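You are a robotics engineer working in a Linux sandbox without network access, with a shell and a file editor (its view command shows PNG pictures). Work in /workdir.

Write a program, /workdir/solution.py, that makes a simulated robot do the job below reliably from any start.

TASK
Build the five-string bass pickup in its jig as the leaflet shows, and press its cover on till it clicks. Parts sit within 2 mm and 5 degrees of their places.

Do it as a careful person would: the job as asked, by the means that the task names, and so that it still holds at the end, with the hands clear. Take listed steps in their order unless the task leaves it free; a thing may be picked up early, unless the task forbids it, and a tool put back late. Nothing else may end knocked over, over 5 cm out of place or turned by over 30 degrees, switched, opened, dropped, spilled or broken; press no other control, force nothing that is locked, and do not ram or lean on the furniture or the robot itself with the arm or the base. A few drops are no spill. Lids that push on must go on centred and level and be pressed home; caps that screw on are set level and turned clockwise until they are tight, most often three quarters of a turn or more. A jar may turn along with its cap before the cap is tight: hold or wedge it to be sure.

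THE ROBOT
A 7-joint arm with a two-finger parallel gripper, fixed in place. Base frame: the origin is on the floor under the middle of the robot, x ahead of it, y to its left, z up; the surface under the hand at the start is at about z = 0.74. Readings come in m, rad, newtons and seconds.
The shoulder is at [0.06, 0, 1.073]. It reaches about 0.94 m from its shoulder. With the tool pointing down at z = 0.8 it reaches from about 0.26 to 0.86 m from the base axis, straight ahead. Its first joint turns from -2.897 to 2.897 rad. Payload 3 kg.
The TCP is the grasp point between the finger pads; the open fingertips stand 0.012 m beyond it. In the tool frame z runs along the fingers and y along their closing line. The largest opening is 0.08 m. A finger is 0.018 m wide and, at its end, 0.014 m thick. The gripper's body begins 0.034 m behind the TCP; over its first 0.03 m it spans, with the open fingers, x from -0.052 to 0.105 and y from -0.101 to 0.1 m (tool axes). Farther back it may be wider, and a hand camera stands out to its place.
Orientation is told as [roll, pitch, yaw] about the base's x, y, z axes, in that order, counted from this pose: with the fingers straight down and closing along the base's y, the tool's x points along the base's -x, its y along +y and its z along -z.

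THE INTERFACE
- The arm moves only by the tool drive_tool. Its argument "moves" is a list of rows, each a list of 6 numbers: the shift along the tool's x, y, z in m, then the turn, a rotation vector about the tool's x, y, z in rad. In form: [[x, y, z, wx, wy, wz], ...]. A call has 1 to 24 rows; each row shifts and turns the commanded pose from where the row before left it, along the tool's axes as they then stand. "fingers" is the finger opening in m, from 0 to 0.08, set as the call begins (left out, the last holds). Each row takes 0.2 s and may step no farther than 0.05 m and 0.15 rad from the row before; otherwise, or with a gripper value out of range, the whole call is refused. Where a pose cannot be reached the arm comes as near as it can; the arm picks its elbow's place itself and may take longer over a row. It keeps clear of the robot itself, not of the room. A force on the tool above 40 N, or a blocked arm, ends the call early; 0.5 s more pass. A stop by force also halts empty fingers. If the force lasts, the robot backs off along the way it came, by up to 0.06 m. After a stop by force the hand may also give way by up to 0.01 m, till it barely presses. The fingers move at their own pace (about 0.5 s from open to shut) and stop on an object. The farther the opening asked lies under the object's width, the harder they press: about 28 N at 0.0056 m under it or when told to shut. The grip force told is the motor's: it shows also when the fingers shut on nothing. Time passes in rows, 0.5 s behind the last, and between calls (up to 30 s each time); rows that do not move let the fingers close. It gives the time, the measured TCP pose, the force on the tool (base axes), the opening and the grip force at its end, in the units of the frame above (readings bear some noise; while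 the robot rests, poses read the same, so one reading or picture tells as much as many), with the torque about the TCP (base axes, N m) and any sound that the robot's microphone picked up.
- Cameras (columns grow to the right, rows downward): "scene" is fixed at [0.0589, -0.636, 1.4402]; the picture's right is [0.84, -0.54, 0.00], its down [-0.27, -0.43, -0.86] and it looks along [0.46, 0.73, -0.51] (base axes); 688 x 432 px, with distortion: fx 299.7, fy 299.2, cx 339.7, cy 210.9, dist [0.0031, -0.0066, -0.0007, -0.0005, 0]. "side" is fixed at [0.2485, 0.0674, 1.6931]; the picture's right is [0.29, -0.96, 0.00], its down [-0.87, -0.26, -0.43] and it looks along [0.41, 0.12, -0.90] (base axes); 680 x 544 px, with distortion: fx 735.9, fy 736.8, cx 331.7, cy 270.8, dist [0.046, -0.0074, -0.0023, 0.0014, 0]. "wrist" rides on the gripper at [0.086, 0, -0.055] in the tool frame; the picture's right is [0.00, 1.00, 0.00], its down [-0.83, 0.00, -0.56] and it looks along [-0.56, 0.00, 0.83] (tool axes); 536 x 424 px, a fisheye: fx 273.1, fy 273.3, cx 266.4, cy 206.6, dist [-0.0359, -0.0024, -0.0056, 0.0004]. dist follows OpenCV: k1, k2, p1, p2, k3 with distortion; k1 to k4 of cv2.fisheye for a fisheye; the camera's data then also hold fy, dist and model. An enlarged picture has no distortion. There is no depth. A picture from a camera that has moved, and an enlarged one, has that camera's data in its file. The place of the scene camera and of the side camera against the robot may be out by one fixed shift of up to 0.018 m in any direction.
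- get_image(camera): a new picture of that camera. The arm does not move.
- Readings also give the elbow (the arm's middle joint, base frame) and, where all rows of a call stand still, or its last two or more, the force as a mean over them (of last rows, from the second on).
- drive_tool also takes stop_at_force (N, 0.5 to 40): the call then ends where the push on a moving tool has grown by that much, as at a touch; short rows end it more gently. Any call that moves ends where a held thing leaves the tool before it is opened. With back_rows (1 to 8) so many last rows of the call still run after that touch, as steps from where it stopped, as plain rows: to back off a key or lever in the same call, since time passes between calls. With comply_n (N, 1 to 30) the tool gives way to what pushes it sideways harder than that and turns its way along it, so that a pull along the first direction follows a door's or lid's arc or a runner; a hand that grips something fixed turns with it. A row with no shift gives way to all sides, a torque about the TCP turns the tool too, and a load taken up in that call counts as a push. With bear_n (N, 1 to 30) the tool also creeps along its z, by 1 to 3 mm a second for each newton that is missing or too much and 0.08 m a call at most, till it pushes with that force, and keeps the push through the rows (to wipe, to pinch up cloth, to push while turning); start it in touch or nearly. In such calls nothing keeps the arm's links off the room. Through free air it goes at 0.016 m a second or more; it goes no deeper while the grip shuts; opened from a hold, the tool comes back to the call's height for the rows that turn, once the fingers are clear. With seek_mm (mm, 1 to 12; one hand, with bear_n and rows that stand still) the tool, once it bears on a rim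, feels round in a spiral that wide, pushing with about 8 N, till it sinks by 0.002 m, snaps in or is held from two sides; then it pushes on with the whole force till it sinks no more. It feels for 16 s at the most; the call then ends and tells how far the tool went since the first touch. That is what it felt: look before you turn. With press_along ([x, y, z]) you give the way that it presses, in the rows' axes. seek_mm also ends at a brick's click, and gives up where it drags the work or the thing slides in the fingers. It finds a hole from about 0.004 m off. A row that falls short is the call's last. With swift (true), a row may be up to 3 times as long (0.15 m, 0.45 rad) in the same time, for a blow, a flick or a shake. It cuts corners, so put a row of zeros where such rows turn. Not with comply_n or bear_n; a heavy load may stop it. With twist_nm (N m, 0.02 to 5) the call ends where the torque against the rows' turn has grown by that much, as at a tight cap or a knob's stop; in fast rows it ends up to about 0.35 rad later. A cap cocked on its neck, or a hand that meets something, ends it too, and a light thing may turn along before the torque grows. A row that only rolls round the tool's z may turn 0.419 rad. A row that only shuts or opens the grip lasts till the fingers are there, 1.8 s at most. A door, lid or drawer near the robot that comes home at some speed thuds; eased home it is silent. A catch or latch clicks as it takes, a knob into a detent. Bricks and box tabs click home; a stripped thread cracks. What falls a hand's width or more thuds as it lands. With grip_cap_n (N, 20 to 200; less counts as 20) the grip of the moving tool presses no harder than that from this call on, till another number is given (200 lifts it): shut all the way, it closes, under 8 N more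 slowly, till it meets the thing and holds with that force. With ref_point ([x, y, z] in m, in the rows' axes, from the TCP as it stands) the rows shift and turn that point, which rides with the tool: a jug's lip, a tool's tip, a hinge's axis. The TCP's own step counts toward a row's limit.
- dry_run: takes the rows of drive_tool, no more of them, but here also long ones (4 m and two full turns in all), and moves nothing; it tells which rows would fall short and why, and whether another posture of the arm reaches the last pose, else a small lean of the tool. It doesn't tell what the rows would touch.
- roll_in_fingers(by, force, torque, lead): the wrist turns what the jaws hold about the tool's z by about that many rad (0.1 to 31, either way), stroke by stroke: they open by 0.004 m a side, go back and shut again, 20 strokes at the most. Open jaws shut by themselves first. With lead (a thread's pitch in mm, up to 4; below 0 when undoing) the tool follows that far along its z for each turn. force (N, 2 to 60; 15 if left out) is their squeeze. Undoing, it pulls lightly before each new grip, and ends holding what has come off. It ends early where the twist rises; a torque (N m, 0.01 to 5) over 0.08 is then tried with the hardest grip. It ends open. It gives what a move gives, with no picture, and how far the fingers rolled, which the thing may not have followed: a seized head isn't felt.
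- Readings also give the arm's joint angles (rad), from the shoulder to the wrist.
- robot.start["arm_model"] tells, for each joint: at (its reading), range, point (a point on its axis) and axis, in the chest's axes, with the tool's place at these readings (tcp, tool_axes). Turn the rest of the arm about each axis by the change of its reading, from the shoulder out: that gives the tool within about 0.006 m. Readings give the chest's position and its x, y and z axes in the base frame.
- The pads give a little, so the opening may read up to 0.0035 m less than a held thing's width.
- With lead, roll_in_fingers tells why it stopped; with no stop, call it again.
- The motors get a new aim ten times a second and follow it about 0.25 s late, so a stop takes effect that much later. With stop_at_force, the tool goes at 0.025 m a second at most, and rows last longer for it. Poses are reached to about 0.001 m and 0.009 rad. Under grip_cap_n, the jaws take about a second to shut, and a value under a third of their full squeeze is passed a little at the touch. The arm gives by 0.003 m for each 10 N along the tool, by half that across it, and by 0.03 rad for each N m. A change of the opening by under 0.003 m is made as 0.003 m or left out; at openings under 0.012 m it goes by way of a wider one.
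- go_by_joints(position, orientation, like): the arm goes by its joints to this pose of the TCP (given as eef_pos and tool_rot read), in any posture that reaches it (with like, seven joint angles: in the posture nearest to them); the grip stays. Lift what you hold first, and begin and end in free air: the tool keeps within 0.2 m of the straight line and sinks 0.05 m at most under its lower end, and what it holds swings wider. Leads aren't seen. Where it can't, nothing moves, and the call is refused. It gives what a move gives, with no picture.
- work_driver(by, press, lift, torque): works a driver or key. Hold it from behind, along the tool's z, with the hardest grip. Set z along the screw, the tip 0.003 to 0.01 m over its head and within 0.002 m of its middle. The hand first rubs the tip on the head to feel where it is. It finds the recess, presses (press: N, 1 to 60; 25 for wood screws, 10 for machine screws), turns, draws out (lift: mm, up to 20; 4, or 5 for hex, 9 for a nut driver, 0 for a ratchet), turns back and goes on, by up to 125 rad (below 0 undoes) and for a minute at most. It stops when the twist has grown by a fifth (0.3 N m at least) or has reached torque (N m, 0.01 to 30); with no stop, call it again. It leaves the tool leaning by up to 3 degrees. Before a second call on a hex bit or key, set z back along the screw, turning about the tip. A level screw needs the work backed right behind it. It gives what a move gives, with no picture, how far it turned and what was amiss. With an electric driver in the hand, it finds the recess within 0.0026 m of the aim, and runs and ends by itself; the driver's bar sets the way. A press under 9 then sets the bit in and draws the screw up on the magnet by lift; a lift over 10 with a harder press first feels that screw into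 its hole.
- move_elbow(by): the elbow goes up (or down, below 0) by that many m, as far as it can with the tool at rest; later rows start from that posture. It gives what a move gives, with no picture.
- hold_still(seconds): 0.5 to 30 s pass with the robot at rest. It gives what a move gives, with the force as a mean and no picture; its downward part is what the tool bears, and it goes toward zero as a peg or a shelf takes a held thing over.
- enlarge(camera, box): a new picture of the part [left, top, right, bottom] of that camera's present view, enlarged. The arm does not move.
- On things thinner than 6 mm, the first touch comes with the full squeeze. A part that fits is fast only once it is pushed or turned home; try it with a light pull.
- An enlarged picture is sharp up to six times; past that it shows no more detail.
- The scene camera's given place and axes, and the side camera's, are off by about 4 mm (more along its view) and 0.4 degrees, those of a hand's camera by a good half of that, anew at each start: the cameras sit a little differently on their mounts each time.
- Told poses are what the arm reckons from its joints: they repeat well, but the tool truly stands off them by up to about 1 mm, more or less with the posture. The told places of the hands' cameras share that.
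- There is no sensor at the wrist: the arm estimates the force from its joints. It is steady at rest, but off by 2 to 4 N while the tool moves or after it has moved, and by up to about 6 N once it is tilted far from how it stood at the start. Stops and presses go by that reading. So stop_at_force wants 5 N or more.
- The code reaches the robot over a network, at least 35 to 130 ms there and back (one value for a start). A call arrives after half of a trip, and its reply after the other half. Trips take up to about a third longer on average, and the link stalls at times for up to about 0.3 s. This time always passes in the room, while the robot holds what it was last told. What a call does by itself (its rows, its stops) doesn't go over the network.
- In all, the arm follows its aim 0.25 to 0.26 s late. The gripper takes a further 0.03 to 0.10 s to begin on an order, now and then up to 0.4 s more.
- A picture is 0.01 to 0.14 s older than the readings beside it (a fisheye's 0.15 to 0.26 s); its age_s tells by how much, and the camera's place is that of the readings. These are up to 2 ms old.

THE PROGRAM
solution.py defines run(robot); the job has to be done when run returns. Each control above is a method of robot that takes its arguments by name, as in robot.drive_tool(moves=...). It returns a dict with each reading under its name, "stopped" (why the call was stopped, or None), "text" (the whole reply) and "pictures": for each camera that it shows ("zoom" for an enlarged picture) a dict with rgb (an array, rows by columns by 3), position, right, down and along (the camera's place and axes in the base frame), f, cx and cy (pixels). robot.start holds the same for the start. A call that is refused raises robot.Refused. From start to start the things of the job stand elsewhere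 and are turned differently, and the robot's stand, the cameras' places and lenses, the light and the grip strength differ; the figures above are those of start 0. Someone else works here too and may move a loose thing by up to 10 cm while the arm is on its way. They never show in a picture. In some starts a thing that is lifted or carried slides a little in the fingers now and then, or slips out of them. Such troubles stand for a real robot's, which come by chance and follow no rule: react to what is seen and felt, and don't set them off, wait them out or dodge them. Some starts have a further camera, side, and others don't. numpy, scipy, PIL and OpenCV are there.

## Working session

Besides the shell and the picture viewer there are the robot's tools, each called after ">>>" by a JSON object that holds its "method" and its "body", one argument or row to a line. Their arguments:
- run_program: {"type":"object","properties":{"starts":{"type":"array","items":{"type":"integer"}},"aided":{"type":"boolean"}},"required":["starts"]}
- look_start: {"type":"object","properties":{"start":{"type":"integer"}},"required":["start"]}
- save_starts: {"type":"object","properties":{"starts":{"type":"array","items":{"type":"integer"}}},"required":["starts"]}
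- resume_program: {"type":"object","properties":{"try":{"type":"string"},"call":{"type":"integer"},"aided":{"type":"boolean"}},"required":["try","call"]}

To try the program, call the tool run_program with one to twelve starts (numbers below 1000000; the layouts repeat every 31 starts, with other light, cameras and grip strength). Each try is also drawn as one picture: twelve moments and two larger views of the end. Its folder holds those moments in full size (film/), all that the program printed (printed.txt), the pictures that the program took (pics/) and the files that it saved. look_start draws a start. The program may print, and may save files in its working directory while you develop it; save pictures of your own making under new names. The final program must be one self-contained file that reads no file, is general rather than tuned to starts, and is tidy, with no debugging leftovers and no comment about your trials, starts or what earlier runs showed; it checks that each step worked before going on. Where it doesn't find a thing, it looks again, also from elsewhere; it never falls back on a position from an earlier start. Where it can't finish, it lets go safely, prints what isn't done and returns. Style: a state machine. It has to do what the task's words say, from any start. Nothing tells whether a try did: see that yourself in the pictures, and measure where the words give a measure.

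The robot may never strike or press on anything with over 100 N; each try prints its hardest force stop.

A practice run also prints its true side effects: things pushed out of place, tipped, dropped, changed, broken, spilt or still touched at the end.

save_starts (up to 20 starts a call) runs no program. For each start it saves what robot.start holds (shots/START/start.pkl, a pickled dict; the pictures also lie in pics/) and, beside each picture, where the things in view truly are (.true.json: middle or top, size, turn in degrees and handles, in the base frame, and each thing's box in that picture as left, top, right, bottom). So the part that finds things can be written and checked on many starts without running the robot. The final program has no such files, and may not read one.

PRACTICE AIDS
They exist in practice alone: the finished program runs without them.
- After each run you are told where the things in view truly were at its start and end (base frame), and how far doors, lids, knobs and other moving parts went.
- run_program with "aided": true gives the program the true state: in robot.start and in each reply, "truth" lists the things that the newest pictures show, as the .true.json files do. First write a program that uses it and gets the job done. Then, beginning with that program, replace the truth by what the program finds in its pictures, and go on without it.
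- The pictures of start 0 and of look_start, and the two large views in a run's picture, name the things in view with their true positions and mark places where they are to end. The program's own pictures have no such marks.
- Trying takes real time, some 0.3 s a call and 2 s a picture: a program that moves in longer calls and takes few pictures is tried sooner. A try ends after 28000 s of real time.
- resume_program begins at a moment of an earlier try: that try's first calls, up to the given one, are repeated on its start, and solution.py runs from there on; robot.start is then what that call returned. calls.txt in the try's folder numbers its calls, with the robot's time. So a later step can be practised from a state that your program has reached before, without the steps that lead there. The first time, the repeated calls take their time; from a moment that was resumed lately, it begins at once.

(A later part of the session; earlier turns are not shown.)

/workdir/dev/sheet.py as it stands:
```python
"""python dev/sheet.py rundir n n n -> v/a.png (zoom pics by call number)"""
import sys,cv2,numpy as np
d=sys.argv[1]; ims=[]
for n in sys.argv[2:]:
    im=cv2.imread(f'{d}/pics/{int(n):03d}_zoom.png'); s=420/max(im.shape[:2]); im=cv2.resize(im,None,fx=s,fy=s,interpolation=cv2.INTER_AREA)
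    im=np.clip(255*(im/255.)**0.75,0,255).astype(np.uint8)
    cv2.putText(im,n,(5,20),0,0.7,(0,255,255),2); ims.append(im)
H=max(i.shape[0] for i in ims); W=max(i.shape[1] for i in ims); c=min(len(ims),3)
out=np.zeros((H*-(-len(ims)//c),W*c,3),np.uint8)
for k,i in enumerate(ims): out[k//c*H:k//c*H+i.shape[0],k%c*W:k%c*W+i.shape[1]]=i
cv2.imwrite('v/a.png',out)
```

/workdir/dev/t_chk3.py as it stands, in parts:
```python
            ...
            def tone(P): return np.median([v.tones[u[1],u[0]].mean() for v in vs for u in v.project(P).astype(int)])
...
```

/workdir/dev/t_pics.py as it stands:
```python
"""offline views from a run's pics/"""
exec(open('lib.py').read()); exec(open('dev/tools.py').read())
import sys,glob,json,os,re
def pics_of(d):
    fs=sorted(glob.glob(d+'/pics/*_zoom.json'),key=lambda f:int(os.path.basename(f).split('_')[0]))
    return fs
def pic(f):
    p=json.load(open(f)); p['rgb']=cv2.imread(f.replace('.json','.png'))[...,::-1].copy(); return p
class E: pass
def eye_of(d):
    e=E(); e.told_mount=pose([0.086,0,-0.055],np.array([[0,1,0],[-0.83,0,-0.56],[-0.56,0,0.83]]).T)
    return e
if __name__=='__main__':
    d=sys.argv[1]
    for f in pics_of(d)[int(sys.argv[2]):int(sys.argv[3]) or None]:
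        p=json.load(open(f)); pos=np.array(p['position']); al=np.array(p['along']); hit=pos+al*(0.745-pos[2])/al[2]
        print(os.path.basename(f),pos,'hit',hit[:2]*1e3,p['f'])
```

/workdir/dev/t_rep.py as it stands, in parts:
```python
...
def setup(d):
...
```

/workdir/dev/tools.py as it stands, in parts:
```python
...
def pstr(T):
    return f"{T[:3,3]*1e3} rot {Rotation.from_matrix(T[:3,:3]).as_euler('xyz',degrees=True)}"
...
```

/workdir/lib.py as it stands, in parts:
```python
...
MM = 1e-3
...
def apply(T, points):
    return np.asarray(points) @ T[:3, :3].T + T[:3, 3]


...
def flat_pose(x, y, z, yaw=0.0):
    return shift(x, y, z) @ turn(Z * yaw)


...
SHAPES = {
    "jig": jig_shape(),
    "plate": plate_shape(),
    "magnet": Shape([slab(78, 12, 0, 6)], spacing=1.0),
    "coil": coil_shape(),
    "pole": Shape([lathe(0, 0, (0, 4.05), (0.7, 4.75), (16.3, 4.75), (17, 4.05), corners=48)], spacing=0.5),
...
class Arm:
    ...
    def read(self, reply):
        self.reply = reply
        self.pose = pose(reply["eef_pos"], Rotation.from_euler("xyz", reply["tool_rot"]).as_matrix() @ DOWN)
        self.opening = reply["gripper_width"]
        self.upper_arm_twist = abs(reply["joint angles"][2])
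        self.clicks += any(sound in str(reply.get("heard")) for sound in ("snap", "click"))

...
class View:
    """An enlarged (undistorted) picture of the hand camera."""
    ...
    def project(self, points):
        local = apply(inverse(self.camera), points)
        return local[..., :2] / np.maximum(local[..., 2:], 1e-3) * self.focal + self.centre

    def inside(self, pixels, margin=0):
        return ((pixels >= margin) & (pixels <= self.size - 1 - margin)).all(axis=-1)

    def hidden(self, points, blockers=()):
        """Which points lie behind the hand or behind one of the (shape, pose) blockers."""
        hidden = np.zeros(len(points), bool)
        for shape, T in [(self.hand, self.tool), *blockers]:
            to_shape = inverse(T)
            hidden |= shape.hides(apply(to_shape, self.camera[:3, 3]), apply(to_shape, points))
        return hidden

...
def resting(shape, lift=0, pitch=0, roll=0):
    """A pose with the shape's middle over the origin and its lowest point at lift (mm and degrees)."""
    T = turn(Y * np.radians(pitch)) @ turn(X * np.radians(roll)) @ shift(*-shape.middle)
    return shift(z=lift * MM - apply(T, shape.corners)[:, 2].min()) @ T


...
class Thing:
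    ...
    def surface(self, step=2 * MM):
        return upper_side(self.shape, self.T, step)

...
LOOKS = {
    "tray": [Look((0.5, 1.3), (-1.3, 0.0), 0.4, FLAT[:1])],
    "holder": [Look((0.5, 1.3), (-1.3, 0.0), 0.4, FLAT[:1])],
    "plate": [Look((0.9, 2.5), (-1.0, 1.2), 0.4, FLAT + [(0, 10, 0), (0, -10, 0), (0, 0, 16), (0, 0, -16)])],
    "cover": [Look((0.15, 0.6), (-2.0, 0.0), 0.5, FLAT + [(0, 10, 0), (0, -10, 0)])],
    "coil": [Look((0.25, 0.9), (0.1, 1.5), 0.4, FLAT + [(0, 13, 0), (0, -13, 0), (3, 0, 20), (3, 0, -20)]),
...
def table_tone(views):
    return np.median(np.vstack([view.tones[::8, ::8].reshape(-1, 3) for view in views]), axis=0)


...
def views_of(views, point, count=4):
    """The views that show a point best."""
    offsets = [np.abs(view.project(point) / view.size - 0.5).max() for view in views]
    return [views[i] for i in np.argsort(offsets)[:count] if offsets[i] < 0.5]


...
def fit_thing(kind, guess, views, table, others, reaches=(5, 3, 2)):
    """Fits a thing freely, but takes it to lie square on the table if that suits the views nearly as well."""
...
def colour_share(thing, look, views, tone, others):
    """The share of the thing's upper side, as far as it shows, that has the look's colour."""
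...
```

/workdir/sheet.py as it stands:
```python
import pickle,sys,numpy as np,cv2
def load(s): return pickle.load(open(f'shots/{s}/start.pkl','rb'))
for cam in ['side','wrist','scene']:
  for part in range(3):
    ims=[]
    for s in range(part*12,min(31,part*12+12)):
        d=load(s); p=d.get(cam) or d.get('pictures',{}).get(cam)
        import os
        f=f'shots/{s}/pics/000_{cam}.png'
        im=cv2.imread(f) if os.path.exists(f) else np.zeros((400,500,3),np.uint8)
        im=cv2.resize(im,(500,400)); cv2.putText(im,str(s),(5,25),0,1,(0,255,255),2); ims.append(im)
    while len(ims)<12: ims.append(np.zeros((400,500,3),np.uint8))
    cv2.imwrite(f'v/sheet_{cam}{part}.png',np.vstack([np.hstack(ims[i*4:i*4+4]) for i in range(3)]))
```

>>> {"method": "run_program", "body": {
  "starts": [318,320,321,323,324,325]
}}

```text
start 318: the program ran to its end; ended at 1264 s after 694 calls; force stops 0; side effects: none; picture: runs/063_start318/film.png
truly, at the start (base frame, m): brass baseplate middle [0.336, 0.521, 0.763], turned 121.0 degrees; bar magnet middle [0.5, 0.53, 0.743], turned 103.0 degrees; pickup coil middle [0.298, 0.426, 0.746], turned -55.0 degrees; bar magnet middle [0.372, 0.716, 0.751], turned 77.0 degrees; pickup coil middle [0.509, 0.67, 0.754], turned 148.0 degrees; steel pole middle [0.591, 0.436, 0.748], turned -27.0 degrees; steel pole middle [0.731, 0.443, 0.748], turned 146.0 degrees; steel pole middle [0.365, 0.292, 0.748], turned 30.0 degrees; steel pole middle [0.61, 0.378, 0.748], turned 82.0 degrees; steel pole middle [0.505, 0.595, 0.748], turned 12.0 degrees; steel pole middle [0.565, 0.403, 0.748], turned 31.0 degrees; steel pole middle [0.614, 0.512, 0.748], turned 146.0 degrees; steel pole middle [0.434,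 0.58, 0.748], turned 164.0 degrees; steel pole middle [0.422, 0.401, 0.748], turned -102.0 degrees; steel pole middle [0.675, 0.204, 0.748], turned 134.0 degrees; pickup cover middle [0.692, 0.375, 0.75], turned -129.0 degrees
truly, at the end (base frame, m): brass baseplate middle [0.451, 0.466, 0.77], turned 135.0 degrees; bar magnet middle [0.459, 0.474, 0.767], turned 135.0 degrees; pickup coil middle [0.459, 0.474, 0.776], turned -45.0 degrees; bar magnet middle [0.443, 0.458, 0.767], turned 135.0 degrees; pickup coil middle [0.443, 0.458, 0.776], turned 135.0 degrees; steel pole middle [0.484, 0.449, 0.778], turned -12.0 degrees; steel pole middle [0.468, 0.433, 0.778], turned -167.0 degrees; steel pole middle [0.443, 0.458, 0.778], turned 32.0 degrees; steel pole middle [0.431, 0.47, 0.778], turned 99.0 degrees; steel pole middle [0.472, 0.462, 0.778], turned 30.0 degrees; steel pole middle [0.459, 0.474, 0.778], turned 47.0 degrees; steel pole middle [0.419, 0.482, 0.778], turned 146.0 degrees; steel pole middle [0.447, 0.486, 0.778], turned 166.0 degrees; steel pole middle [0.434, 0.499, 0.778], turned -58.0 degrees; steel pole middle [0.456, 0.446, 0.778], turned 167.0 degrees; pickup cover middle [0.451, 0.466, 0.774], turned -45.0 degrees
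The pickup is built and its cover has clicked home.

start 320: the program ran to its end; ended at 1147 s after 643 calls; force stops 0; side effects: none; picture: runs/063_start320/film.png
truly, at the start (base frame, m): brass baseplate middle [-0.016, 0.595, 0.751], turned 112.0 degrees; bar magnet middle [0.274, 0.454, 0.743], turned 130.0 degrees; pickup coil middle [0.042, 0.71, 0.761], turned -36.0 degrees; bar magnet middle [0.396, 0.76, 0.743], turned -120.0 degrees; pickup coil middle [0.073, 0.783, 0.761], turned -4.0 degrees; steel pole middle [0.214, 0.433, 0.748], turned -118.0 degrees; steel pole middle [0.595, 0.589, 0.748], turned -32.0 degrees; steel pole middle [0.457, 0.755, 0.748], turned 178.0 degrees; steel pole middle [0.286, 0.521, 0.748], turned -73.0 degrees; steel pole middle [0.207, 0.52, 0.748], turned 81.0 degrees; steel pole middle [0.47, 0.436, 0.748], turned 136.0 degrees; steel pole middle [0.515, 0.638, 0.748], turned 43.0 degrees; steel pole middle [0.597, 0.671, 0.748], turned 2.0 degrees; steel pole middle [0.387, 0.674, 0.748], turned 17.0 degrees; steel pole middle [0.473, 0.646, 0.748], turned 158.0 degrees; pickup cover middle [0.251, 0.741, 0.75], turned -86.0 degrees
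truly, at the end (base frame, m): brass baseplate middle [0.29, 0.598, 0.77], turned 180.0 degrees; bar magnet middle [0.29, 0.61, 0.767], turned 180.0 degrees; pickup coil middle [0.291, 0.61, 0.776], turned 0.0 degrees; bar magnet middle [0.29, 0.587, 0.767], turned 0.0 degrees; pickup coil middle [0.291, 0.587, 0.776], turned 0.0 degrees; steel pole middle [0.308, 0.61, 0.778], turned -89.0 degrees; steel pole middle [0.29, 0.587, 0.778], turned 11.0 degrees; steel pole middle [0.308, 0.587, 0.778], turned -124.0 degrees; steel pole middle [0.256, 0.61, 0.778], turned -54.0 degrees; steel pole middle [0.273, 0.61, 0.778], turned 111.0 degrees; steel pole middle [0.273, 0.587, 0.778], turned 168.0 degrees; steel pole middle [0.255, 0.587, 0.778], turned 44.0 degrees; steel pole middle [0.325, 0.587, 0.778], turned 79.0 degrees; steel pole middle [0.291, 0.61, 0.778], turned 61.0 degrees; steel pole middle [0.326, 0.61, 0.778], turned -156.0 degrees; pickup cover middle [0.29, 0.598, 0.774], turned 0.0 degrees
The pickup is built and its cover has clicked home.

start 321: the program ran to its end; ended at 1043 s after 567 calls; force stops 0; side effects: none; picture: runs/063_start321/film.png
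truly, at the start (base frame, m): brass baseplate middle [0.325, 0.438, 0.748], turned 99.0 degrees; bar magnet middle [0.505, 0.433, 0.753], turned 175.0 degrees; pickup coil middle [0.532, 0.536, 0.76], turned -62.0 degrees; bar magnet middle [0.384, 0.573, 0.743], turned -14.0 degrees; pickup coil middle [0.622, 0.503, 0.746], turned 45.0 degrees; steel pole middle [0.56, 0.252, 0.748], turned -3.0 degrees; steel pole middle [0.492, 0.339, 0.748], turned 67.0 degrees; steel pole middle [0.701, 0.308, 0.748], turned -40.0 degrees; steel pole middle [0.459, 0.264, 0.748], turned -128.0 degrees; steel pole middle [0.495, 0.179, 0.748], turned 135.0 degrees; steel pole middle [0.605, 0.106, 0.748], turned 141.0 degrees; steel pole middle [0.575, 0.442, 0.748], turned -67.0 degrees; steel pole middle [0.525, 0.261, 0.748], turned -34.0 degrees; steel pole middle [0.56, 0.121, 0.748], turned -74.0 degrees; steel pole middle [0.857, 0.293, 0.748], turned 128.0 degrees; pickup cover middle [0.781, 0.244, 0.75], turned -44.0 degrees
truly, at the end (base frame, m): brass baseplate middle [0.558, 0.359, 0.77], turned 135.0 degrees; bar magnet middle [0.566, 0.368, 0.767], turned 135.0 degrees; pickup coil middle [0.549, 0.351, 0.776], turned -45.0 degrees; bar magnet middle [0.549, 0.351, 0.767], turned -45.0 degrees; pickup coil middle [0.566, 0.367, 0.776], turned 135.0 degrees; steel pole middle [0.566, 0.368, 0.778], turned 41.0 degrees; steel pole middle [0.541, 0.393, 0.778], turned 111.0 degrees; steel pole middle [0.591, 0.342, 0.778], turned -37.0 degrees; steel pole middle [0.578, 0.355, 0.778], turned -99.0 degrees; steel pole middle [0.537, 0.364, 0.778], turned 166.0 degrees; steel pole middle [0.561, 0.339, 0.778], turned 169.0 degrees; steel pole middle [0.554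, 0.38, 0.778], turned -37.0 degrees; steel pole middle [0.525, 0.376, 0.778], turned -19.0 degrees; steel pole middle [0.549, 0.351, 0.778], turned -47.0 degrees; steel pole middle [0.574, 0.326, 0.778], turned 172.0 degrees; pickup cover middle [0.558, 0.359, 0.774], turned -45.0 degrees
The pickup is built and its cover has clicked home.

start 323: the program ran to its end; ended at 1319 s after 721 calls; force stops 0; side effects: none; picture: runs/063_start323/film.png
truly, at the start (base frame, m): brass baseplate middle [0.175, 0.725, 0.748], turned -121.0 degrees; bar magnet middle [0.242, 0.624, 0.757], turned -114.0 degrees; pickup coil middle [0.424, 0.722, 0.746], turned -136.0 degrees; bar magnet middle [0.453, 0.539, 0.754], turned 164.0 degrees; pickup coil middle [0.159, 0.59, 0.746], turned 110.0 degrees; steel pole middle [0.267, 0.416, 0.748], turned -31.0 degrees; steel pole middle [0.572, 0.401, 0.748], turned 82.0 degrees; steel pole middle [0.238, 0.436, 0.748], turned -111.0 degrees; steel pole middle [0.526, 0.49, 0.748], turned 42.0 degrees; steel pole middle [0.407, 0.325, 0.748], turned 104.0 degrees; steel pole middle [0.631, 0.445, 0.748], turned 52.0 degrees; steel pole middle [0.276, 0.354, 0.748], turned -38.0 degrees; steel pole middle [0.255, 0.522, 0.748], turned -138.0 degrees; steel pole middle [0.356, 0.636, 0.748], turned 100.0 degrees; steel pole middle [0.386, 0.397, 0.748], turned -8.0 degrees; pickup cover middle [0.527, 0.619, 0.75], turned -51.0 degrees
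truly, at the end (base frame, m): brass baseplate middle [0.381, 0.536, 0.77], turned -45.0 degrees; bar magnet middle [0.389, 0.545, 0.767], turned -45.0 degrees; pickup coil middle [0.39, 0.544, 0.776], turned -45.0 degrees; bar magnet middle [0.373, 0.528, 0.767], turned 135.0 degrees; pickup coil middle [0.373, 0.528, 0.776], turned 135.0 degrees; steel pole middle [0.414, 0.52, 0.778], turned -32.0 degrees; steel pole middle [0.385, 0.516, 0.778], turned 82.0 degrees; steel pole middle [0.348, 0.553, 0.778], turned -142.0 degrees; steel pole middle [0.402, 0.532, 0.778], turned 57.0 degrees; steel pole middle [0.373, 0.528, 0.778], turned 121.0 degrees; steel pole middle [0.398, 0.503, 0.778], turned 67.0 degrees; steel pole middle [0.361, 0.541, 0.778], turned -54.0 degrees; steel pole middle [0.377, 0.557, 0.778], turned -152.0 degrees; steel pole middle [0.365, 0.569, 0.778], turned 100.0 degrees; steel pole middle [0.389, 0.545, 0.778], turned 8.0 degrees; pickup cover middle [0.381, 0.536, 0.774], turned -45.0 degrees
The pickup is built and its cover has clicked home.

start 324: the program ran to its end; ended at 1068 s after 593 calls; force stops 0; side effects: none; picture: runs/063_start324/film.png
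truly, at the start (base frame, m): brass baseplate middle [0.301, 0.73, 0.748], turned 176.0 degrees; bar magnet middle [0.251, 0.579, 0.752], turned 61.0 degrees; pickup coil middle [0.496, 0.661, 0.746], turned -78.0 degrees; bar magnet middle [0.19, 0.5, 0.743], turned 157.0 degrees; pickup coil middle [0.078, 0.741, 0.746], turned 85.0 degrees; steel pole middle [0.387, 0.466, 0.748], turned -125.0 degrees; steel pole middle [0.651, 0.48, 0.748], turned -83.0 degrees; steel pole middle [0.402, 0.517, 0.748], turned 49.0 degrees; steel pole middle [0.657, 0.611, 0.748], turned 56.0 degrees; steel pole middle [0.461, 0.349, 0.748], turned -91.0 degrees; steel pole middle [0.474, 0.751, 0.748], turned 174.0 degrees; steel pole middle [0.323, 0.496, 0.748], turned -29.0 degrees; steel pole middle [0.389, 0.709, 0.748], turned 68.0 degrees; steel pole middle [0.406, 0.385, 0.748], turned 35.0 degrees; steel pole middle [0.38, 0.779, 0.748], turned -106.0 degrees; pickup cover middle [0.599, 0.703, 0.75], turned 67.0 degrees
truly, at the end (base frame, m): brass baseplate middle [0.341, 0.598, 0.77], turned -180.0 degrees; bar magnet middle [0.34, 0.61, 0.767], turned 180.0 degrees; pickup coil middle [0.341, 0.61, 0.776], turned 0.0 degrees; bar magnet middle [0.341, 0.587, 0.767], turned -180.0 degrees; pickup coil middle [0.341, 0.586, 0.776], turned -180.0 degrees; steel pole middle [0.359, 0.61, 0.778], turned -80.0 degrees; steel pole middle [0.341, 0.587, 0.778], turned -36.0 degrees; steel pole middle [0.306, 0.61, 0.778], turned 64.0 degrees; steel pole middle [0.376, 0.587, 0.778], turned 117.0 degrees; steel pole middle [0.323, 0.587, 0.778], turned -45.0 degrees; steel pole middle [0.359, 0.586, 0.778], turned -141.0 degrees; steel pole middle [0.323, 0.61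, 0.778], turned 14.0 degrees; steel pole middle [0.341, 0.61, 0.778], turned 114.0 degrees; steel pole middle [0.306, 0.586, 0.778], turned 51.0 degrees; steel pole middle [0.376, 0.61, 0.778], turned -52.0 degrees; pickup cover middle [0.341, 0.598, 0.774], turned 180.0 degrees
The pickup is built and its cover has clicked home.

start 325: the program ran to its end; ended at 993 s after 527 calls; force stops 0; side effects: none; picture: runs/063_start325/film.png
truly, at the start (base frame, m): brass baseplate middle [0.155, 0.624, 0.751], turned -12.0 degrees; bar magnet middle [0.599, 0.491, 0.743], turned -147.0 degrees; pickup coil middle [0.289, 0.458, 0.746], turned 123.0 degrees; bar magnet middle [0.509, 0.625, 0.743], turned 51.0 degrees; pickup coil middle [0.3, 0.755, 0.749], turned 96.0 degrees; steel pole middle [0.412, 0.28, 0.748], turned -12.0 degrees; steel pole middle [0.373, 0.358, 0.748], turned 96.0 degrees; steel pole middle [0.481, 0.328, 0.748], turned -142.0 degrees; steel pole middle [0.429, 0.622, 0.748], turned -170.0 degrees; steel pole middle [0.386, 0.425, 0.748], turned 82.0 degrees; steel pole middle [0.46, 0.356, 0.748], turned 128.0 degrees; steel pole middle [0.316, 0.544, 0.748], turned 131.0 degrees; steel pole middle [0.517, 0.522, 0.748], turned 38.0 degrees; steel pole middle [0.353, 0.313, 0.748], turned -136.0 degrees; steel pole middle [0.416, 0.391, 0.748], turned 44.0 degrees; pickup cover middle [0.739, 0.352, 0.75], turned 79.0 degrees
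truly, at the end (base frame, m): brass baseplate middle [0.451, 0.466, 0.77], turned -45.0 degrees; bar magnet middle [0.459, 0.474, 0.767], turned -45.0 degrees; pickup coil middle [0.459, 0.474, 0.776], turned 135.0 degrees; bar magnet middle [0.443, 0.458, 0.767], turned 135.0 degrees; pickup coil middle [0.443, 0.458, 0.776], turned 135.0 degrees; steel pole middle [0.468, 0.433, 0.778], turned -11.0 degrees; steel pole middle [0.484, 0.449, 0.778], turned 112.0 degrees; steel pole middle [0.418, 0.483, 0.778], turned -101.0 degrees; steel pole middle [0.443, 0.458, 0.778], turned 169.0 degrees; steel pole middle [0.435, 0.499, 0.778], turned 100.0 degrees; steel pole middle [0.472, 0.461, 0.778], turned 144.0 degrees; steel pole middle [0.431, 0.47, 0.778], turned 116.0 degrees; steel pole middle [0.459, 0.474, 0.778], turned 53.0 degrees; steel pole middle [0.455, 0.445, 0.778], turned -141.0 degrees; steel pole middle [0.447, 0.486, 0.778], turned 58.0 degrees; pickup cover middle [0.451, 0.466, 0.774], turned 135.0 degrees
The pickup is built and its cover has clicked home.
```

>>> {"method": "run_program", "body": {
  "starts": [327,328,330,332,334,336]
}}

```text
start 327: the program ran to its end; ended at 1094 s after 609 calls; force stops 0; side effects: none; picture: runs/064_start327/film.png
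truly, at the start (base frame, m): brass baseplate middle [0.146, 0.509, 0.756], turned -24.0 degrees; bar magnet middle [0.264, 0.755, 0.743], turned -129.0 degrees; pickup coil middle [0.05, 0.596, 0.759], turned -10.0 degrees; bar magnet middle [0.054, 0.491, 0.743], turned 68.0 degrees; pickup coil middle [0.058, 0.772, 0.757], turned 4.0 degrees; steel pole middle [0.206, 0.69, 0.748], turned 23.0 degrees; steel pole middle [0.517, 0.713, 0.748], turned -178.0 degrees; steel pole middle [0.434, 0.504, 0.748], turned -111.0 degrees; steel pole middle [0.607, 0.595, 0.748], turned -170.0 degrees; steel pole middle [0.382, 0.68, 0.748], turned -65.0 degrees; steel pole middle [0.287, 0.694, 0.748], turned -74.0 degrees; steel pole middle [0.43, 0.713, 0.748], turned -108.0 degrees; steel pole middle [0.508, 0.495, 0.748], turned 107.0 degrees; steel pole middle [0.363, 0.471, 0.748], turned 34.0 degrees; steel pole middle [0.26, 0.503, 0.748], turned 83.0 degrees; pickup cover middle [0.465, 0.655, 0.75], turned 0.0 degrees
truly, at the end (base frame, m): brass baseplate middle [0.291, 0.598, 0.77], turned 0.0 degrees; bar magnet middle [0.29, 0.61, 0.767], turned 0.0 degrees; pickup coil middle [0.291, 0.61, 0.776], turned 0.0 degrees; bar magnet middle [0.29, 0.587, 0.767], turned 180.0 degrees; pickup coil middle [0.291, 0.587, 0.776], turned 0.0 degrees; steel pole middle [0.308, 0.61, 0.778], turned 68.0 degrees; steel pole middle [0.308, 0.586, 0.778], turned -119.0 degrees; steel pole middle [0.256, 0.587, 0.778], turned -97.0 degrees; steel pole middle [0.326, 0.586, 0.778], turned -111.0 degrees; steel pole middle [0.29, 0.61, 0.778], turned -36.0 degrees; steel pole middle [0.255, 0.61, 0.778], turned -75.0 degrees; steel pole middle [0.273, 0.587, 0.778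], turned -61.0 degrees; steel pole middle [0.29, 0.587, 0.778], turned 151.0 degrees; steel pole middle [0.325, 0.61, 0.778], turned 79.0 degrees; steel pole middle [0.273, 0.61, 0.778], turned 114.0 degrees; pickup cover middle [0.291, 0.598, 0.774], turned 0.0 degrees
The pickup is built and its cover has clicked home.

start 328: the program ran to its end; ended at 1065 s after 590 calls; force stops 0; side effects: none; picture: runs/064_start328/film.png
truly, at the start (base frame, m): brass baseplate middle [0.105, 0.626, 0.763], turned 122.0 degrees; bar magnet middle [0.125, 0.475, 0.743], turned -37.0 degrees; pickup coil middle [0.019, 0.604, 0.746], turned -90.0 degrees; bar magnet middle [0.195, 0.714, 0.743], turned 70.0 degrees; pickup coil middle [0.097, 0.713, 0.761], turned -178.0 degrees; steel pole middle [0.352, 0.675, 0.748], turned 168.0 degrees; steel pole middle [0.483, 0.636, 0.748], turned 24.0 degrees; steel pole middle [0.276, 0.457, 0.748], turned 118.0 degrees; steel pole middle [0.487, 0.733, 0.748], turned -146.0 degrees; steel pole middle [0.308, 0.435, 0.748], turned -17.0 degrees; steel pole middle [0.341, 0.714, 0.748], turned 26.0 degrees; steel pole middle [0.273, 0.679, 0.748], turned 136.0 degrees; steel pole middle [0.389, 0.503, 0.748], turned -159.0 degrees; steel pole middle [0.255, 0.486, 0.748], turned 90.0 degrees; steel pole middle [0.489, 0.701, 0.748], turned 21.0 degrees; pickup cover middle [0.332, 0.776, 0.75], turned -180.0 degrees
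truly, at the end (base frame, m): brass baseplate middle [0.29, 0.598, 0.77], turned 180.0 degrees; bar magnet middle [0.29, 0.587, 0.767], turned 0.0 degrees; pickup coil middle [0.29, 0.587, 0.776], turned 0.0 degrees; bar magnet middle [0.29, 0.61, 0.767], turned -180.0 degrees; pickup coil middle [0.29, 0.61, 0.776], turned 180.0 degrees; steel pole middle [0.273, 0.61, 0.778], turned -148.0 degrees; steel pole middle [0.29, 0.587, 0.778], turned 55.0 degrees; steel pole middle [0.255, 0.587, 0.778], turned 118.0 degrees; steel pole middle [0.325, 0.587, 0.778], turned -86.0 degrees; steel pole middle [0.273, 0.587, 0.778], turned -3.0 degrees; steel pole middle [0.308, 0.61, 0.778], turned 54.0 degrees; steel pole middle [0.255, 0.61, 0.778], turned 136.0 degrees; steel pole middle [0.325, 0.61, 0.778], turned -114.0 degrees; steel pole middle [0.29, 0.61, 0.778], turned 120.0 degrees; steel pole middle [0.308, 0.587, 0.778], turned 65.0 degrees; pickup cover middle [0.29, 0.598, 0.774], turned -180.0 degrees
The pickup is built and its cover has clicked home.

start 330: the program ran to its end; ended at 2143 s after 1151 calls; force stops 1, the hardest at 40 N; side effects: none; picture: runs/064_start330/film.png
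truly, at the start (base frame, m): brass baseplate middle [0.339, 0.518, 0.763], turned 120.0 degrees; bar magnet middle [0.523, 0.626, 0.743], turned -177.0 degrees; pickup coil middle [0.564, 0.385, 0.746], turned -41.0 degrees; bar magnet middle [0.421, 0.568, 0.752], turned -75.0 degrees; pickup coil middle [0.408, 0.763, 0.755], turned 94.0 degrees; steel pole middle [0.319, 0.381, 0.748], turned 60.0 degrees; steel pole middle [0.493, 0.574, 0.748], turned -80.0 degrees; steel pole middle [0.323, 0.346, 0.748], turned 29.0 degrees; steel pole middle [0.543, 0.517, 0.748], turned 59.0 degrees; steel pole middle [0.597, 0.42, 0.748], turned 35.0 degrees; steel pole middle [0.264, 0.356, 0.748], turned 83.0 degrees; steel pole middle [0.562, 0.091, 0.748], turned 175.0 degrees; steel pole middle [0.441, 0.326, 0.748], turned 150.0 degrees; steel pole middle [0.668, 0.281, 0.748], turned -80.0 degrees; steel pole middle [0.366, 0.358, 0.748], turned 134.0 degrees; pickup cover middle [0.685, 0.44, 0.75], turned 0.0 degrees
truly, at the end (base frame, m): brass baseplate middle [0.451, 0.466, 0.77], turned 135.0 degrees; bar magnet middle [0.443, 0.458, 0.767], turned 135.0 degrees; pickup coil middle [0.443, 0.458, 0.776], turned -45.0 degrees; bar magnet middle [0.459, 0.475, 0.767], turned -45.0 degrees; pickup coil middle [0.46, 0.474, 0.776], turned 135.0 degrees; steel pole middle [0.418, 0.483, 0.778], turned 51.0 degrees; steel pole middle [0.447, 0.487, 0.778], turned -80.0 degrees; steel pole middle [0.431, 0.471, 0.778], turned 9.0 degrees; steel pole middle [0.435, 0.499, 0.778], turned 75.0 degrees; steel pole middle [0.484, 0.45, 0.778], turned 50.0 degrees; steel pole middle [0.443, 0.458, 0.778], turned 68.0 degrees; steel pole middle [0.467, 0.433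, 0.778], turned -155.0 degrees; steel pole middle [0.472, 0.462, 0.778], turned 177.0 degrees; steel pole middle [0.455, 0.445, 0.778], turned -61.0 degrees; steel pole middle [0.46, 0.474, 0.778], turned 146.0 degrees; pickup cover middle [0.451, 0.466, 0.774], turned 135.0 degrees
The pickup is built and its cover has clicked home.

start 332: the program ran to its end; ended at 981 s after 537 calls; force stops 0; side effects: none; picture: runs/064_start332/film.png
truly, at the start (base frame, m): brass baseplate middle [0.458, 0.409, 0.763], turned -94.0 degrees; bar magnet middle [0.481, 0.574, 0.743], turned 53.0 degrees; pickup coil middle [0.673, 0.378, 0.746], turned 161.0 degrees; bar magnet middle [0.788, 0.363, 0.743], turned -159.0 degrees; pickup coil middle [0.527, 0.509, 0.761], turned 165.0 degrees; steel pole middle [0.492, 0.204, 0.748], turned -157.0 degrees; steel pole middle [0.454, 0.254, 0.748], turned -64.0 degrees; steel pole middle [0.486, 0.309, 0.748], turned -79.0 degrees; steel pole middle [0.51, 0.285, 0.748], turned 61.0 degrees; steel pole middle [0.82, 0.205, 0.748], turned -108.0 degrees; steel pole middle [0.621, 0.486, 0.748], turned 21.0 degrees; steel pole middle [0.568, 0.424, 0.748], turned -106.0 degrees; steel pole middle [0.815, 0.163, 0.748], turned -37.0 degrees; steel pole middle [0.634, 0.445, 0.748], turned 122.0 degrees; steel pole middle [0.758, 0.048, 0.748], turned -19.0 degrees; pickup cover middle [0.916, 0.229, 0.75], turned -61.0 degrees
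truly, at the end (base frame, m): brass baseplate middle [0.593, 0.324, 0.77], turned -45.0 degrees; bar magnet middle [0.585, 0.316, 0.767], turned 135.0 degrees; pickup coil middle [0.601, 0.332, 0.776], turned 135.0 degrees; bar magnet middle [0.601, 0.332, 0.767], turned -45.0 degrees; pickup coil middle [0.585, 0.316, 0.776], turned 135.0 degrees; steel pole middle [0.56, 0.341, 0.778], turned -158.0 degrees; steel pole middle [0.626, 0.308, 0.778], turned -22.0 degrees; steel pole middle [0.601, 0.332, 0.778], turned -28.0 degrees; steel pole middle [0.576, 0.357, 0.778], turned 61.0 degrees; steel pole middle [0.584, 0.316, 0.778], turned -98.0 degrees; steel pole middle [0.572, 0.328, 0.778], turned 21.0 degrees; steel pole middle [0.588, 0.345, 0.778], turned -77.0 degrees; steel pole middle [0.597, 0.303, 0.778], turned -7.0 degrees; steel pole middle [0.613, 0.32, 0.778], turned 137.0 degrees; steel pole middle [0.609, 0.291, 0.778], turned 29.0 degrees; pickup cover middle [0.593, 0.324, 0.774], turned -45.0 degrees
The pickup is built and its cover has clicked home.

start 334: the program ran to its end; ended at 876 s after 501 calls; force stops 0; side effects: none; picture: runs/064_start334/film.png
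truly, at the start (base frame, m): brass baseplate middle [0.506, 0.231, 0.748], turned -47.0 degrees; bar magnet middle [0.517, 0.361, 0.743], turned -139.0 degrees; pickup coil middle [0.789, 0.277, 0.746], turned 25.0 degrees; bar magnet middle [0.646, 0.11, 0.757], turned -83.0 degrees; pickup coil middle [0.704, 0.422, 0.757], turned 8.0 degrees; steel pole middle [0.561, 0.309, 0.748], turned 153.0 degrees; steel pole middle [0.747, 0.028, 0.748], turned 152.0 degrees; steel pole middle [0.77, 0.152, 0.748], turned -17.0 degrees; steel pole middle [0.7, 0.345, 0.748], turned -35.0 degrees; steel pole middle [0.785, 0.224, 0.748], turned 59.0 degrees; steel pole middle [0.614, 0.319, 0.748], turned 159.0 degrees; steel pole middle [0.667, 0.351, 0.748], turned -156.0 degrees; steel pole middle [0.742, 0.13, 0.748], turned -147.0 degrees; steel pole middle [0.539, 0.115, 0.748], turned 38.0 degrees; steel pole middle [0.57, 0.119, 0.748], turned 155.0 degrees; pickup cover middle [0.853, -0.027, 0.75], turned -162.0 degrees
truly, at the end (base frame, m): brass baseplate middle [0.648, 0.21, 0.77], turned -90.0 degrees; bar magnet middle [0.637, 0.21, 0.767], turned -90.0 degrees; pickup coil middle [0.66, 0.21, 0.776], turned 90.0 degrees; bar magnet middle [0.66, 0.21, 0.767], turned -90.0 degrees; pickup coil middle [0.637, 0.21, 0.776], turned 90.0 degrees; steel pole middle [0.66, 0.193, 0.778], turned 139.0 degrees; steel pole middle [0.637, 0.175, 0.778], turned 151.0 degrees; steel pole middle [0.66, 0.175, 0.778], turned -18.0 degrees; steel pole middle [0.637, 0.21, 0.778], turned -48.0 degrees; steel pole middle [0.637, 0.245, 0.778], turned 44.0 degrees; steel pole middle [0.66, 0.245, 0.778], turned 144.0 degrees; steel pole middle [0.637, 0.228, 0.778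], turned -155.0 degrees; steel pole middle [0.66, 0.21, 0.778], turned -151.0 degrees; steel pole middle [0.637, 0.193, 0.778], turned 23.0 degrees; steel pole middle [0.66, 0.228, 0.778], turned 171.0 degrees; pickup cover middle [0.648, 0.21, 0.774], turned -90.0 degrees
The pickup is built and its cover has clicked home.

start 336: the program ran to its end; ended at 2415 s after 1338 calls; force stops 0; side effects: none; picture: runs/064_start336/film.png
truly, at the start (base frame, m): brass baseplate middle [0.335, 0.469, 0.757], turned 21.0 degrees; bar magnet middle [0.241, 0.517, 0.743], turned -87.0 degrees; pickup coil middle [0.524, 0.5, 0.746], turned 140.0 degrees; bar magnet middle [0.428, 0.334, 0.743], turned 101.0 degrees; pickup coil middle [0.451, 0.776, 0.746], turned 17.0 degrees; steel pole middle [0.56, 0.144, 0.748], turned -1.0 degrees; steel pole middle [0.63, 0.379, 0.748], turned 36.0 degrees; steel pole middle [0.542, 0.213, 0.748], turned 155.0 degrees; steel pole middle [0.706, 0.256, 0.748], turned -57.0 degrees; steel pole middle [0.392, 0.42, 0.748], turned 156.0 degrees; steel pole middle [0.558, 0.535, 0.748], turned -37.0 degrees; steel pole middle [0.534, 0.553, 0.748], turned 100.0 degrees; steel pole middle [0.511, 0.59, 0.748], turned 124.0 degrees; steel pole middle [0.365, 0.217, 0.748], turned -3.0 degrees; steel pole middle [0.578, 0.444, 0.748], turned -61.0 degrees; pickup cover middle [0.738, 0.341, 0.75], turned -34.0 degrees
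truly, at the end (base frame, m): brass baseplate middle [0.451, 0.466, 0.77], turned 135.0 degrees; bar magnet middle [0.247, 0.517, 0.746], turned -86.0 degrees; pickup coil middle [0.524, 0.5, 0.746], turned 140.0 degrees; bar magnet middle [0.46, 0.474, 0.767], turned 135.0 degrees; pickup coil middle [0.451, 0.776, 0.746], turned 17.0 degrees; steel pole middle [0.56, 0.144, 0.748], turned -1.0 degrees; steel pole middle [0.63, 0.379, 0.748], turned 36.0 degrees; steel pole middle [0.542, 0.213, 0.748], turned 155.0 degrees; steel pole middle [0.706, 0.256, 0.748], turned -57.0 degrees; steel pole middle [0.392, 0.42, 0.748], turned 156.0 degrees; steel pole middle [0.558, 0.535, 0.748], turned -37.0 degrees; steel pole middle [0.534, 0.553, 0.748], turned 100.0 degrees; steel pole middle [0.511, 0.59, 0.748], turned 124.0 degrees; steel pole middle [0.365, 0.217, 0.748], turned -3.0 degrees; steel pole middle [0.578, 0.444, 0.748], turned -61.0 degrees; pickup cover middle [0.738, 0.341, 0.75], turned -34.0 degrees
Not done: 1 x magnet not fitted, 2 x coil not fitted, 10 x pole not fitted, 1 x cover not fitted, the cover has not clicked
Last trouble: no magnet was found
```

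```bash
cd /workdir; python dev/t_pics.py runs/064_start336 0 0 | awk '$NF!=prev || 1' | awk '{f=$NF; if (f==last) {n++} else {if(n>0) print "   ... +" n " same f"; n=0; print}; last=f}' | cut -c1-100 | head -60
```

```text
002_zoom.json [ 0.44 -0.03  1.14] hit [714.68 -56.1 ] 367.5
   ... +1 same f
007_zoom.json [0.35 0.34 0.9 ] hit [460.76 474.59] 589.7
009_zoom.json [0.35 0.47 0.94] hit [457.45 463.13] 678.3
012_zoom.json [0.4  0.45 0.96] hit [454.46 463.63] 577.6
014_zoom.json [0.41 0.34 0.92] hit [453.26 475.38] 631.9
017_zoom.json [0.48 0.45 0.97] hit [449.67 464.95] 613.4
019_zoom.json [0.5  0.51 0.96] hit [446.21 460.51] 655.1
025_zoom.json [0.05 0.51 1.07] hit [110.88 576.3 ] 549.7
   ... +14 same f
063_zoom.json [0.28 0.43 0.95] hit [340.31 471.97] 790.7
069_zoom.json [0.4  0.47 0.95] hit [331.07 471.48] 831.9
074_zoom.json [0.25 0.44 0.83] hit [327.66 467.19] 580.8
085_zoom.json [0.51 0.4  0.84] hit [466.02 451.19] 448.5
088_zoom.json [0.51 0.41 0.84] hit [467.76 449.57] 456.8
097_zoom.json [0.39 0.43 0.95] hit [455.48 467.21] 532.7
101_zoom.json [0.52 0.46 0.95] hit [447.19 468.19] 510.4
106_zoom.json [0.37 0.31 0.94] hit [427.76 334.13] 1042.6
111_zoom.json [0.44 0.25 0.82] hit [434.06 303.71] 802.5
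117_zoom.json [0.05 0.51 1.07] hit [113.01 577.4 ] 549.7
   ... +14 same f
152_zoom.json [0.39 0.43 0.95] hit [456.69 466.86] 532.2
156_zoom.json [0.52 0.46 0.95] hit [447.41 467.95] 513.8
162_zoom.json [-0.07  0.51  1.07] hit [ -0.52 576.82] 549.7
   ... +23 same f
215_zoom.json [0.39 0.43 0.95] hit [455.23 465.07] 533.6
220_zoom.json [0.52 0.45 0.95] hit [447.38 467.88] 513.8
225_zoom.json [0.4  0.25 0.94] hit [465.94 262.36] 1050.8
229_zoom.json [0.48 0.18 0.82] hit [472.97 232.71] 806.1
238_zoom.json [0.52 0.41 0.85] hit [472.26 460.96] 502.0
240_zoom.json [0.52 0.41 0.84] hit [475.29 458.49] 503.4
254_zoom.json [0.4  0.43 0.95] hit [456.02 466.84] 533.0
258_zoom.json [0.52 0.46 0.95] hit [447.16 466.96] 512.1
264_zoom.json [0.05 0.51 1.07] hit [111.01 576.57] 549.7
   ... +14 same f
297_zoom.json [0.39 0.43 0.95] hit [455.77 466.54] 533.0
301_zoom.json [0.52 0.46 0.95] hit [448.2  467.56] 514.3
307_zoom.json [-0.07  0.51  1.07] hit [ -1.48 575.98] 549.7
   ... +23 same f
359_zoom.json [0.39 0.43 0.95] hit [456.04 466.86] 529.6
363_zoom.json [0.52 0.46 0.95] hit [446.9  468.55] 513.6
369_zoom.json [0.05 0.51 1.07] hit [111.73 576.45] 549.7
   ... +14 same f
402_zoom.json [0.39 0.43 0.95] hit [455.83 467.21] 530.4
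406_zoom.json [0.52 0.46 0.95] hit [446.53 468.81] 512.8
412_zoom.json [-0.07  0.51  1.07] hit [ -1.13 576.49] 549.7
   ... +23 same f
463_zoom.json [0.39 0.43 0.95] hit [455.34 466.87] 530.4
467_zoom.json [0.52 0.46 0.95] hit [447.02 468.63] 510.4
472_zoom.json [0.2  0.46 0.94] hit [242.14 516.62] 1231.0
476_zoom.json [0.25 0.43 0.83] hit [243.11 486.59] 805.5
486_zoom.json [-0.07  0.51  1.07] hit [ -1.88 577.63] 549.7
   ... +23 same f
537_zoom.json [0.39 0.43 0.95] hit [455.39 466.63] 533.0
542_zoom.json [0.52 0.46 0.95] hit [446.84 468.1 ] 513.6
547_zoom.json [0.05 0.51 1.07] hit [111.56 575.26] 549.7
   ... +14 same f
580_zoom.json [0.39 0.43 0.95] hit [454.95 466.33] 533.6
584_zoom.json [0.52 0.46 0.95] hit [446.43 467.91] 513.6
590_zoom.json [-0.07  0.51  1.07] hit [ -1.89 576.13] 549.7
```

```bash
cd /workdir && python dev/t_pics.py runs/064_start336 0 0 | awk '$1+0>=25 && $1+0<=60' | cut -c1-90; python dev/sheet.py runs/064_start336 106 111 225 472 476 027
```

```text
025_zoom.json [0.05 0.51 1.07] hit [110.88 576.3 ] 549.7
027_zoom.json [0.16 0.4  1.07] hit [226.   463.66] 549.7
030_zoom.json [0.27 0.28 1.07] hit [338.72 351.9 ] 549.7
032_zoom.json [0.39 0.17 1.07] hit [450.64 236.1 ] 549.7
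034_zoom.json [0.5  0.06 1.07] hit [564.97 126.02] 549.7
037_zoom.json [0.61 0.17 1.07] hit [678.45 238.81] 549.7
039_zoom.json [0.5  0.28 1.07] hit [565.02 351.44] 549.7
041_zoom.json [0.39 0.4  1.07] hit [450.82 462.15] 549.7
044_zoom.json [0.27 0.51 1.07] hit [338.55 578.73] 549.7
046_zoom.json [0.16 0.62 1.07] hit [225.23 689.51] 549.7
048_zoom.json [0.2  0.66 1.03] hit [329.71 794.48] 549.7
051_zoom.json [0.34 0.58 1.05] hit [443.77 683.99] 549.7
053_zoom.json [0.45 0.47 1.05] hit [556.3  568.04] 549.7
055_zoom.json [0.57 0.35 1.05] hit [669.9  455.96] 549.7
058_zoom.json [0.68 0.24 1.05] hit [783.07 343.17] 549.7
```

View /workdir/v/a.png

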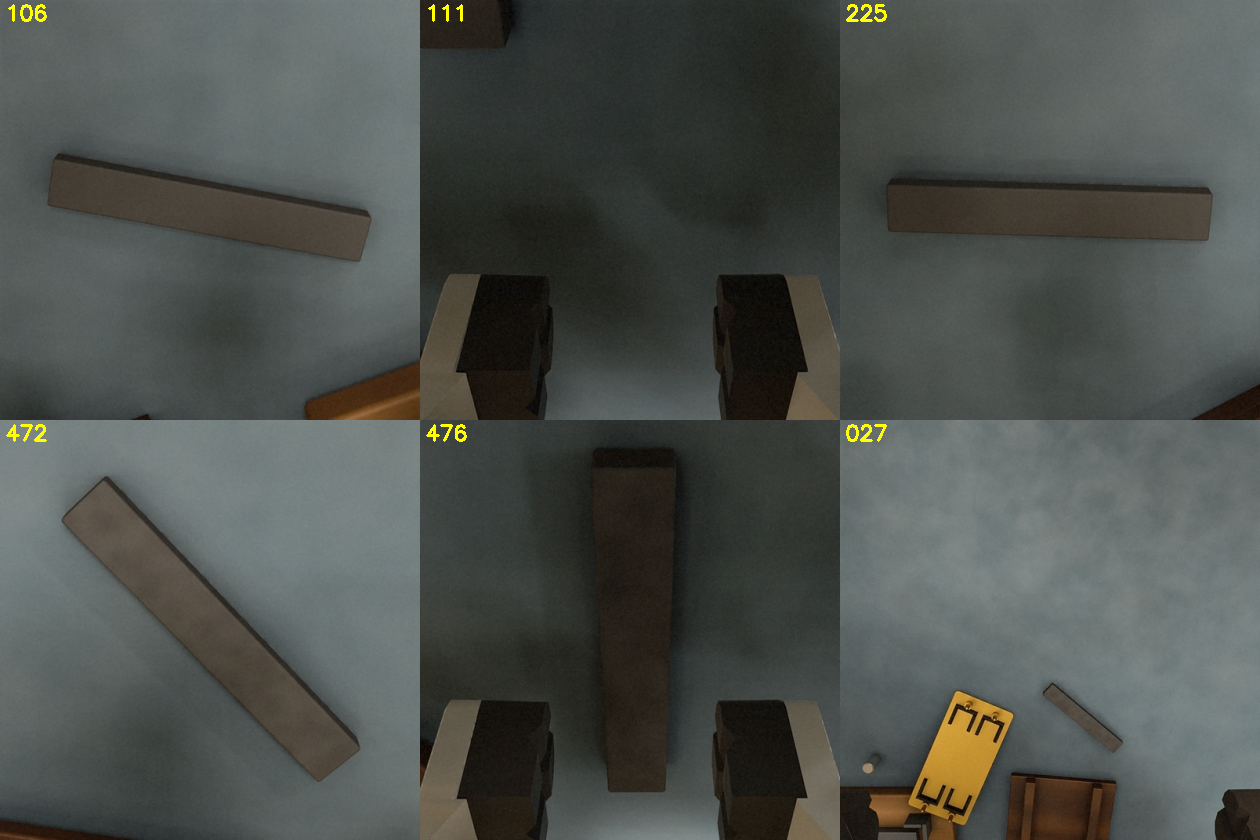

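```bash
cd /workdir && cat > dev/t_336.py <<'E'
exec(open('dev/t_rep.py').read().split("if __name__=='__main__':\n    d=sys.argv[1]; e,jig")[0])
import pickle,time
d='runs/064_start336'
e,jig,groups=setup(d); print(pstr(jig),[(os.path.basename(g[0])[:4],len(g)) for g in groups])
pickle.dump(dict(jig=jig,told=e.told_mount,mount=e.mount),open(d+'/cal.pkl','wb'))
for k,g in enumerate(groups[:10]):
    views=[View(pic(f),e,0.08) for f in g]; tone=table_tone(views)
    side=int(os.path.basename(g[0]).split('_')[0])>480
    guess=flat_pose(*((0.247,0.517) if side else (0.241,0.517)),jig[2,3],np.radians(-86.5))@resting(SHAPES['magnet'],roll=90*side)
    vs=views_of(views,apply(guess,SHAPES['magnet'].middle))
    t=fit_thing('magnet',guess,vs,jig[2,3],[])
    pts=t.surface(2*MM); out=[]
    for v in vs:
        px=v.project(pts); ok=v.inside(px)&~v.hidden(pts); c,r=px[ok].astype(int).T; tt=v.tones[r,c]-tone
        ring=np.vstack([pts+[dx,0,0] for dx in(-0.025,-0.018,0.018,0.025)]); px=v.project(ring); ok=v.inside(px); c,r=px[ok].astype(int).T; tr=v.tones[r,c]-tone
        if len(tt): out.append('w%.2f l%.2f (tab w%.2f l%.2f)'%(np.median(tt[:,0]-tt[:,2]),np.median(tt.mean(axis=1)),np.median(tr[:,0]-tr[:,2]),np.median(tr.mean(axis=1))))
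    print(k,'tone',tone,'w%.2f'%(tone[0]-tone[2]),'agr %.2f'%t.agreement,'share %.2f'%colour_share(t,LOOKS['magnet'][0],vs,tone,[]),out)
E
python dev/t_336.py; ls dev shots | head -120 | tr '\n' ' '
```

```text
[451.15 465.62 739.96] rot [  0.     0.   -44.92] [('025_', 15), ('117_', 15), ('162_', 24), ('264_', 15), ('307_', 24), ('369_', 15), ('412_', 24), ('486_', 24), ('547_', 15), ('590_', 24), ('651_', 15), ('693_', 24), ('753_', 15), ('795_', 24), ('856_', 15), ('898_', 24), ('958_', 15), ('1000', 24), ('1060', 15), ('1101', 24), ('1161', 15), ('1203', 24), ('1263', 15), ('1305', 24), ('1364', 15)]
0 tone [4.43 4.46 4.4 ] w0.03 agr 0.85 share 0.83 ['w0.20 l-0.28 (tab w-0.14 l0.09)', 'w0.20 l-0.06 (tab w-0.11 l0.38)', 'w0.20 l-0.30 (tab w-0.15 l0.10)', 'w0.20 l0.02 (tab w-0.12 l0.47)']
1 tone [4.43 4.46 4.4 ] w0.03 agr 0.90 share 0.82 ['w0.20 l-0.23 (tab w-0.14 l0.14)', 'w0.20 l-0.12 (tab w-0.11 l0.33)', 'w0.20 l-0.29 (tab w-0.15 l0.11)', 'w0.20 l-0.00 (tab w-0.12 l0.44)']
2 tone [4.4  4.43 4.37] w0.03 agr 0.94 share 0.83 ['w0.20 l-0.21 (tab w-0.13 l0.21)', 'w0.20 l-0.07 (tab w-0.13 l0.36)', 'w0.20 l-0.43 (tab w-0.13 l-0.00)', 'w0.19 l-0.20 (tab w-0.15 l0.20)']
3 tone [4.43 4.45 4.4 ] w0.02 agr 0.86 share 0.86 ['w0.21 l-0.25 (tab w-0.13 l0.11)', 'w0.20 l-0.10 (tab w-0.11 l0.35)', 'w0.20 l-0.37 (tab w-0.14 l0.02)', 'w0.20 l-0.07 (tab w-0.12 l0.38)']
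4 tone [4.41 4.43 4.37] w0.03 agr 0.93 share 0.82 ['w0.20 l-0.19 (tab w-0.13 l0.23)', 'w0.20 l-0.10 (tab w-0.13 l0.33)', 'w0.20 l-0.45 (tab w-0.14 l-0.03)', 'w0.19 l-0.25 (tab w-0.15 l0.15)']
5 tone [4.4  4.42 4.38] w0.03 agr 0.87 share 0.85 ['w0.20 l-0.22 (tab w-0.14 l0.15)', 'w0.20 l-0.04 (tab w-0.11 l0.40)', 'w0.20 l-0.26 (tab w-0.14 l0.14)', 'w0.20 l-0.11 (tab w-0.12 l0.33)']
6 tone [4.41 4.44 4.38] w0.03 agr 0.95 share 0.83 ['w0.21 l-0.19 (tab w-0.13 l0.23)', 'w0.20 l-0.10 (tab w-0.13 l0.33)', 'w0.21 l-0.39 (tab w-0.13 l0.04)', 'w0.19 l-0.23 (tab w-0.15 l0.17)']
7 tone [4.39 4.42 4.36] w0.03 agr 0.92 share 0.72 ['w0.20 l-0.16 (tab w-0.12 l0.28)', 'w0.19 l-0.13 (tab w-0.13 l0.31)', 'w0.19 l-0.04 (tab w-0.12 l0.38)', 'w0.19 l-0.08 (tab w-0.11 l0.36)']
8 tone [4.41 4.44 4.39] w0.02 agr 0.88 share 0.73 ['w0.19 l-0.32 (tab w-0.13 l0.08)', 'w0.20 l-0.12 (tab w-0.11 l0.33)', 'w0.19 l-0.36 (tab w-0.14 l0.03)', 'w0.19 l-0.09 (tab w-0.12 l0.37)']
9 tone [4.38 4.41 4.35] w0.02 agr 0.93 share 0.73 ['w0.20 l-0.14 (tab w-0.12 l0.28)', 'w0.20 l-0.07 (tab w-0.12 l0.38)', 'w0.19 l-0.10 (tab w-0.11 l0.33)', 'w0.19 l-0.01 (tab w-0.11 l0.42)']
dev: ba.py ba2.py ds.py e1.py e2.py e3.py e4.py e5.py e6.py meas.py meas2.py meas3.py mini.py mk_resume.py sheet.py show.py t_286.py t_286b.py t_306.py t_306b.py t_306c.py t_336.py t_339.py t_all.py t_c.py t_cal.py t_chk.py t_chk2.py t_chk3.py t_chk4.py t_col.py t_col2.py t_det.py t_ex.py t_hand.py t_hand2.py t_jig.py t_leaf.py t_lean.py t_lie.py t_miss.py t_near.py t_ortho.py t_p2.py t_pics.py t_plan.py t_rep.py t_route.py t_show.py t_side.py t_stats.py t_surv.py t_x.py tools.py trace.py var.sh x_tip.py x_tip2.py x_tip3.py x_tip4.py x_tip5.py x_tip6.py  shots: 0 1 10 11 12 13 14 15 16 17 18 19 2 20 21 22 23 24 25 26 27 28 29 3 30 4 5 6 7 8 9 
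```

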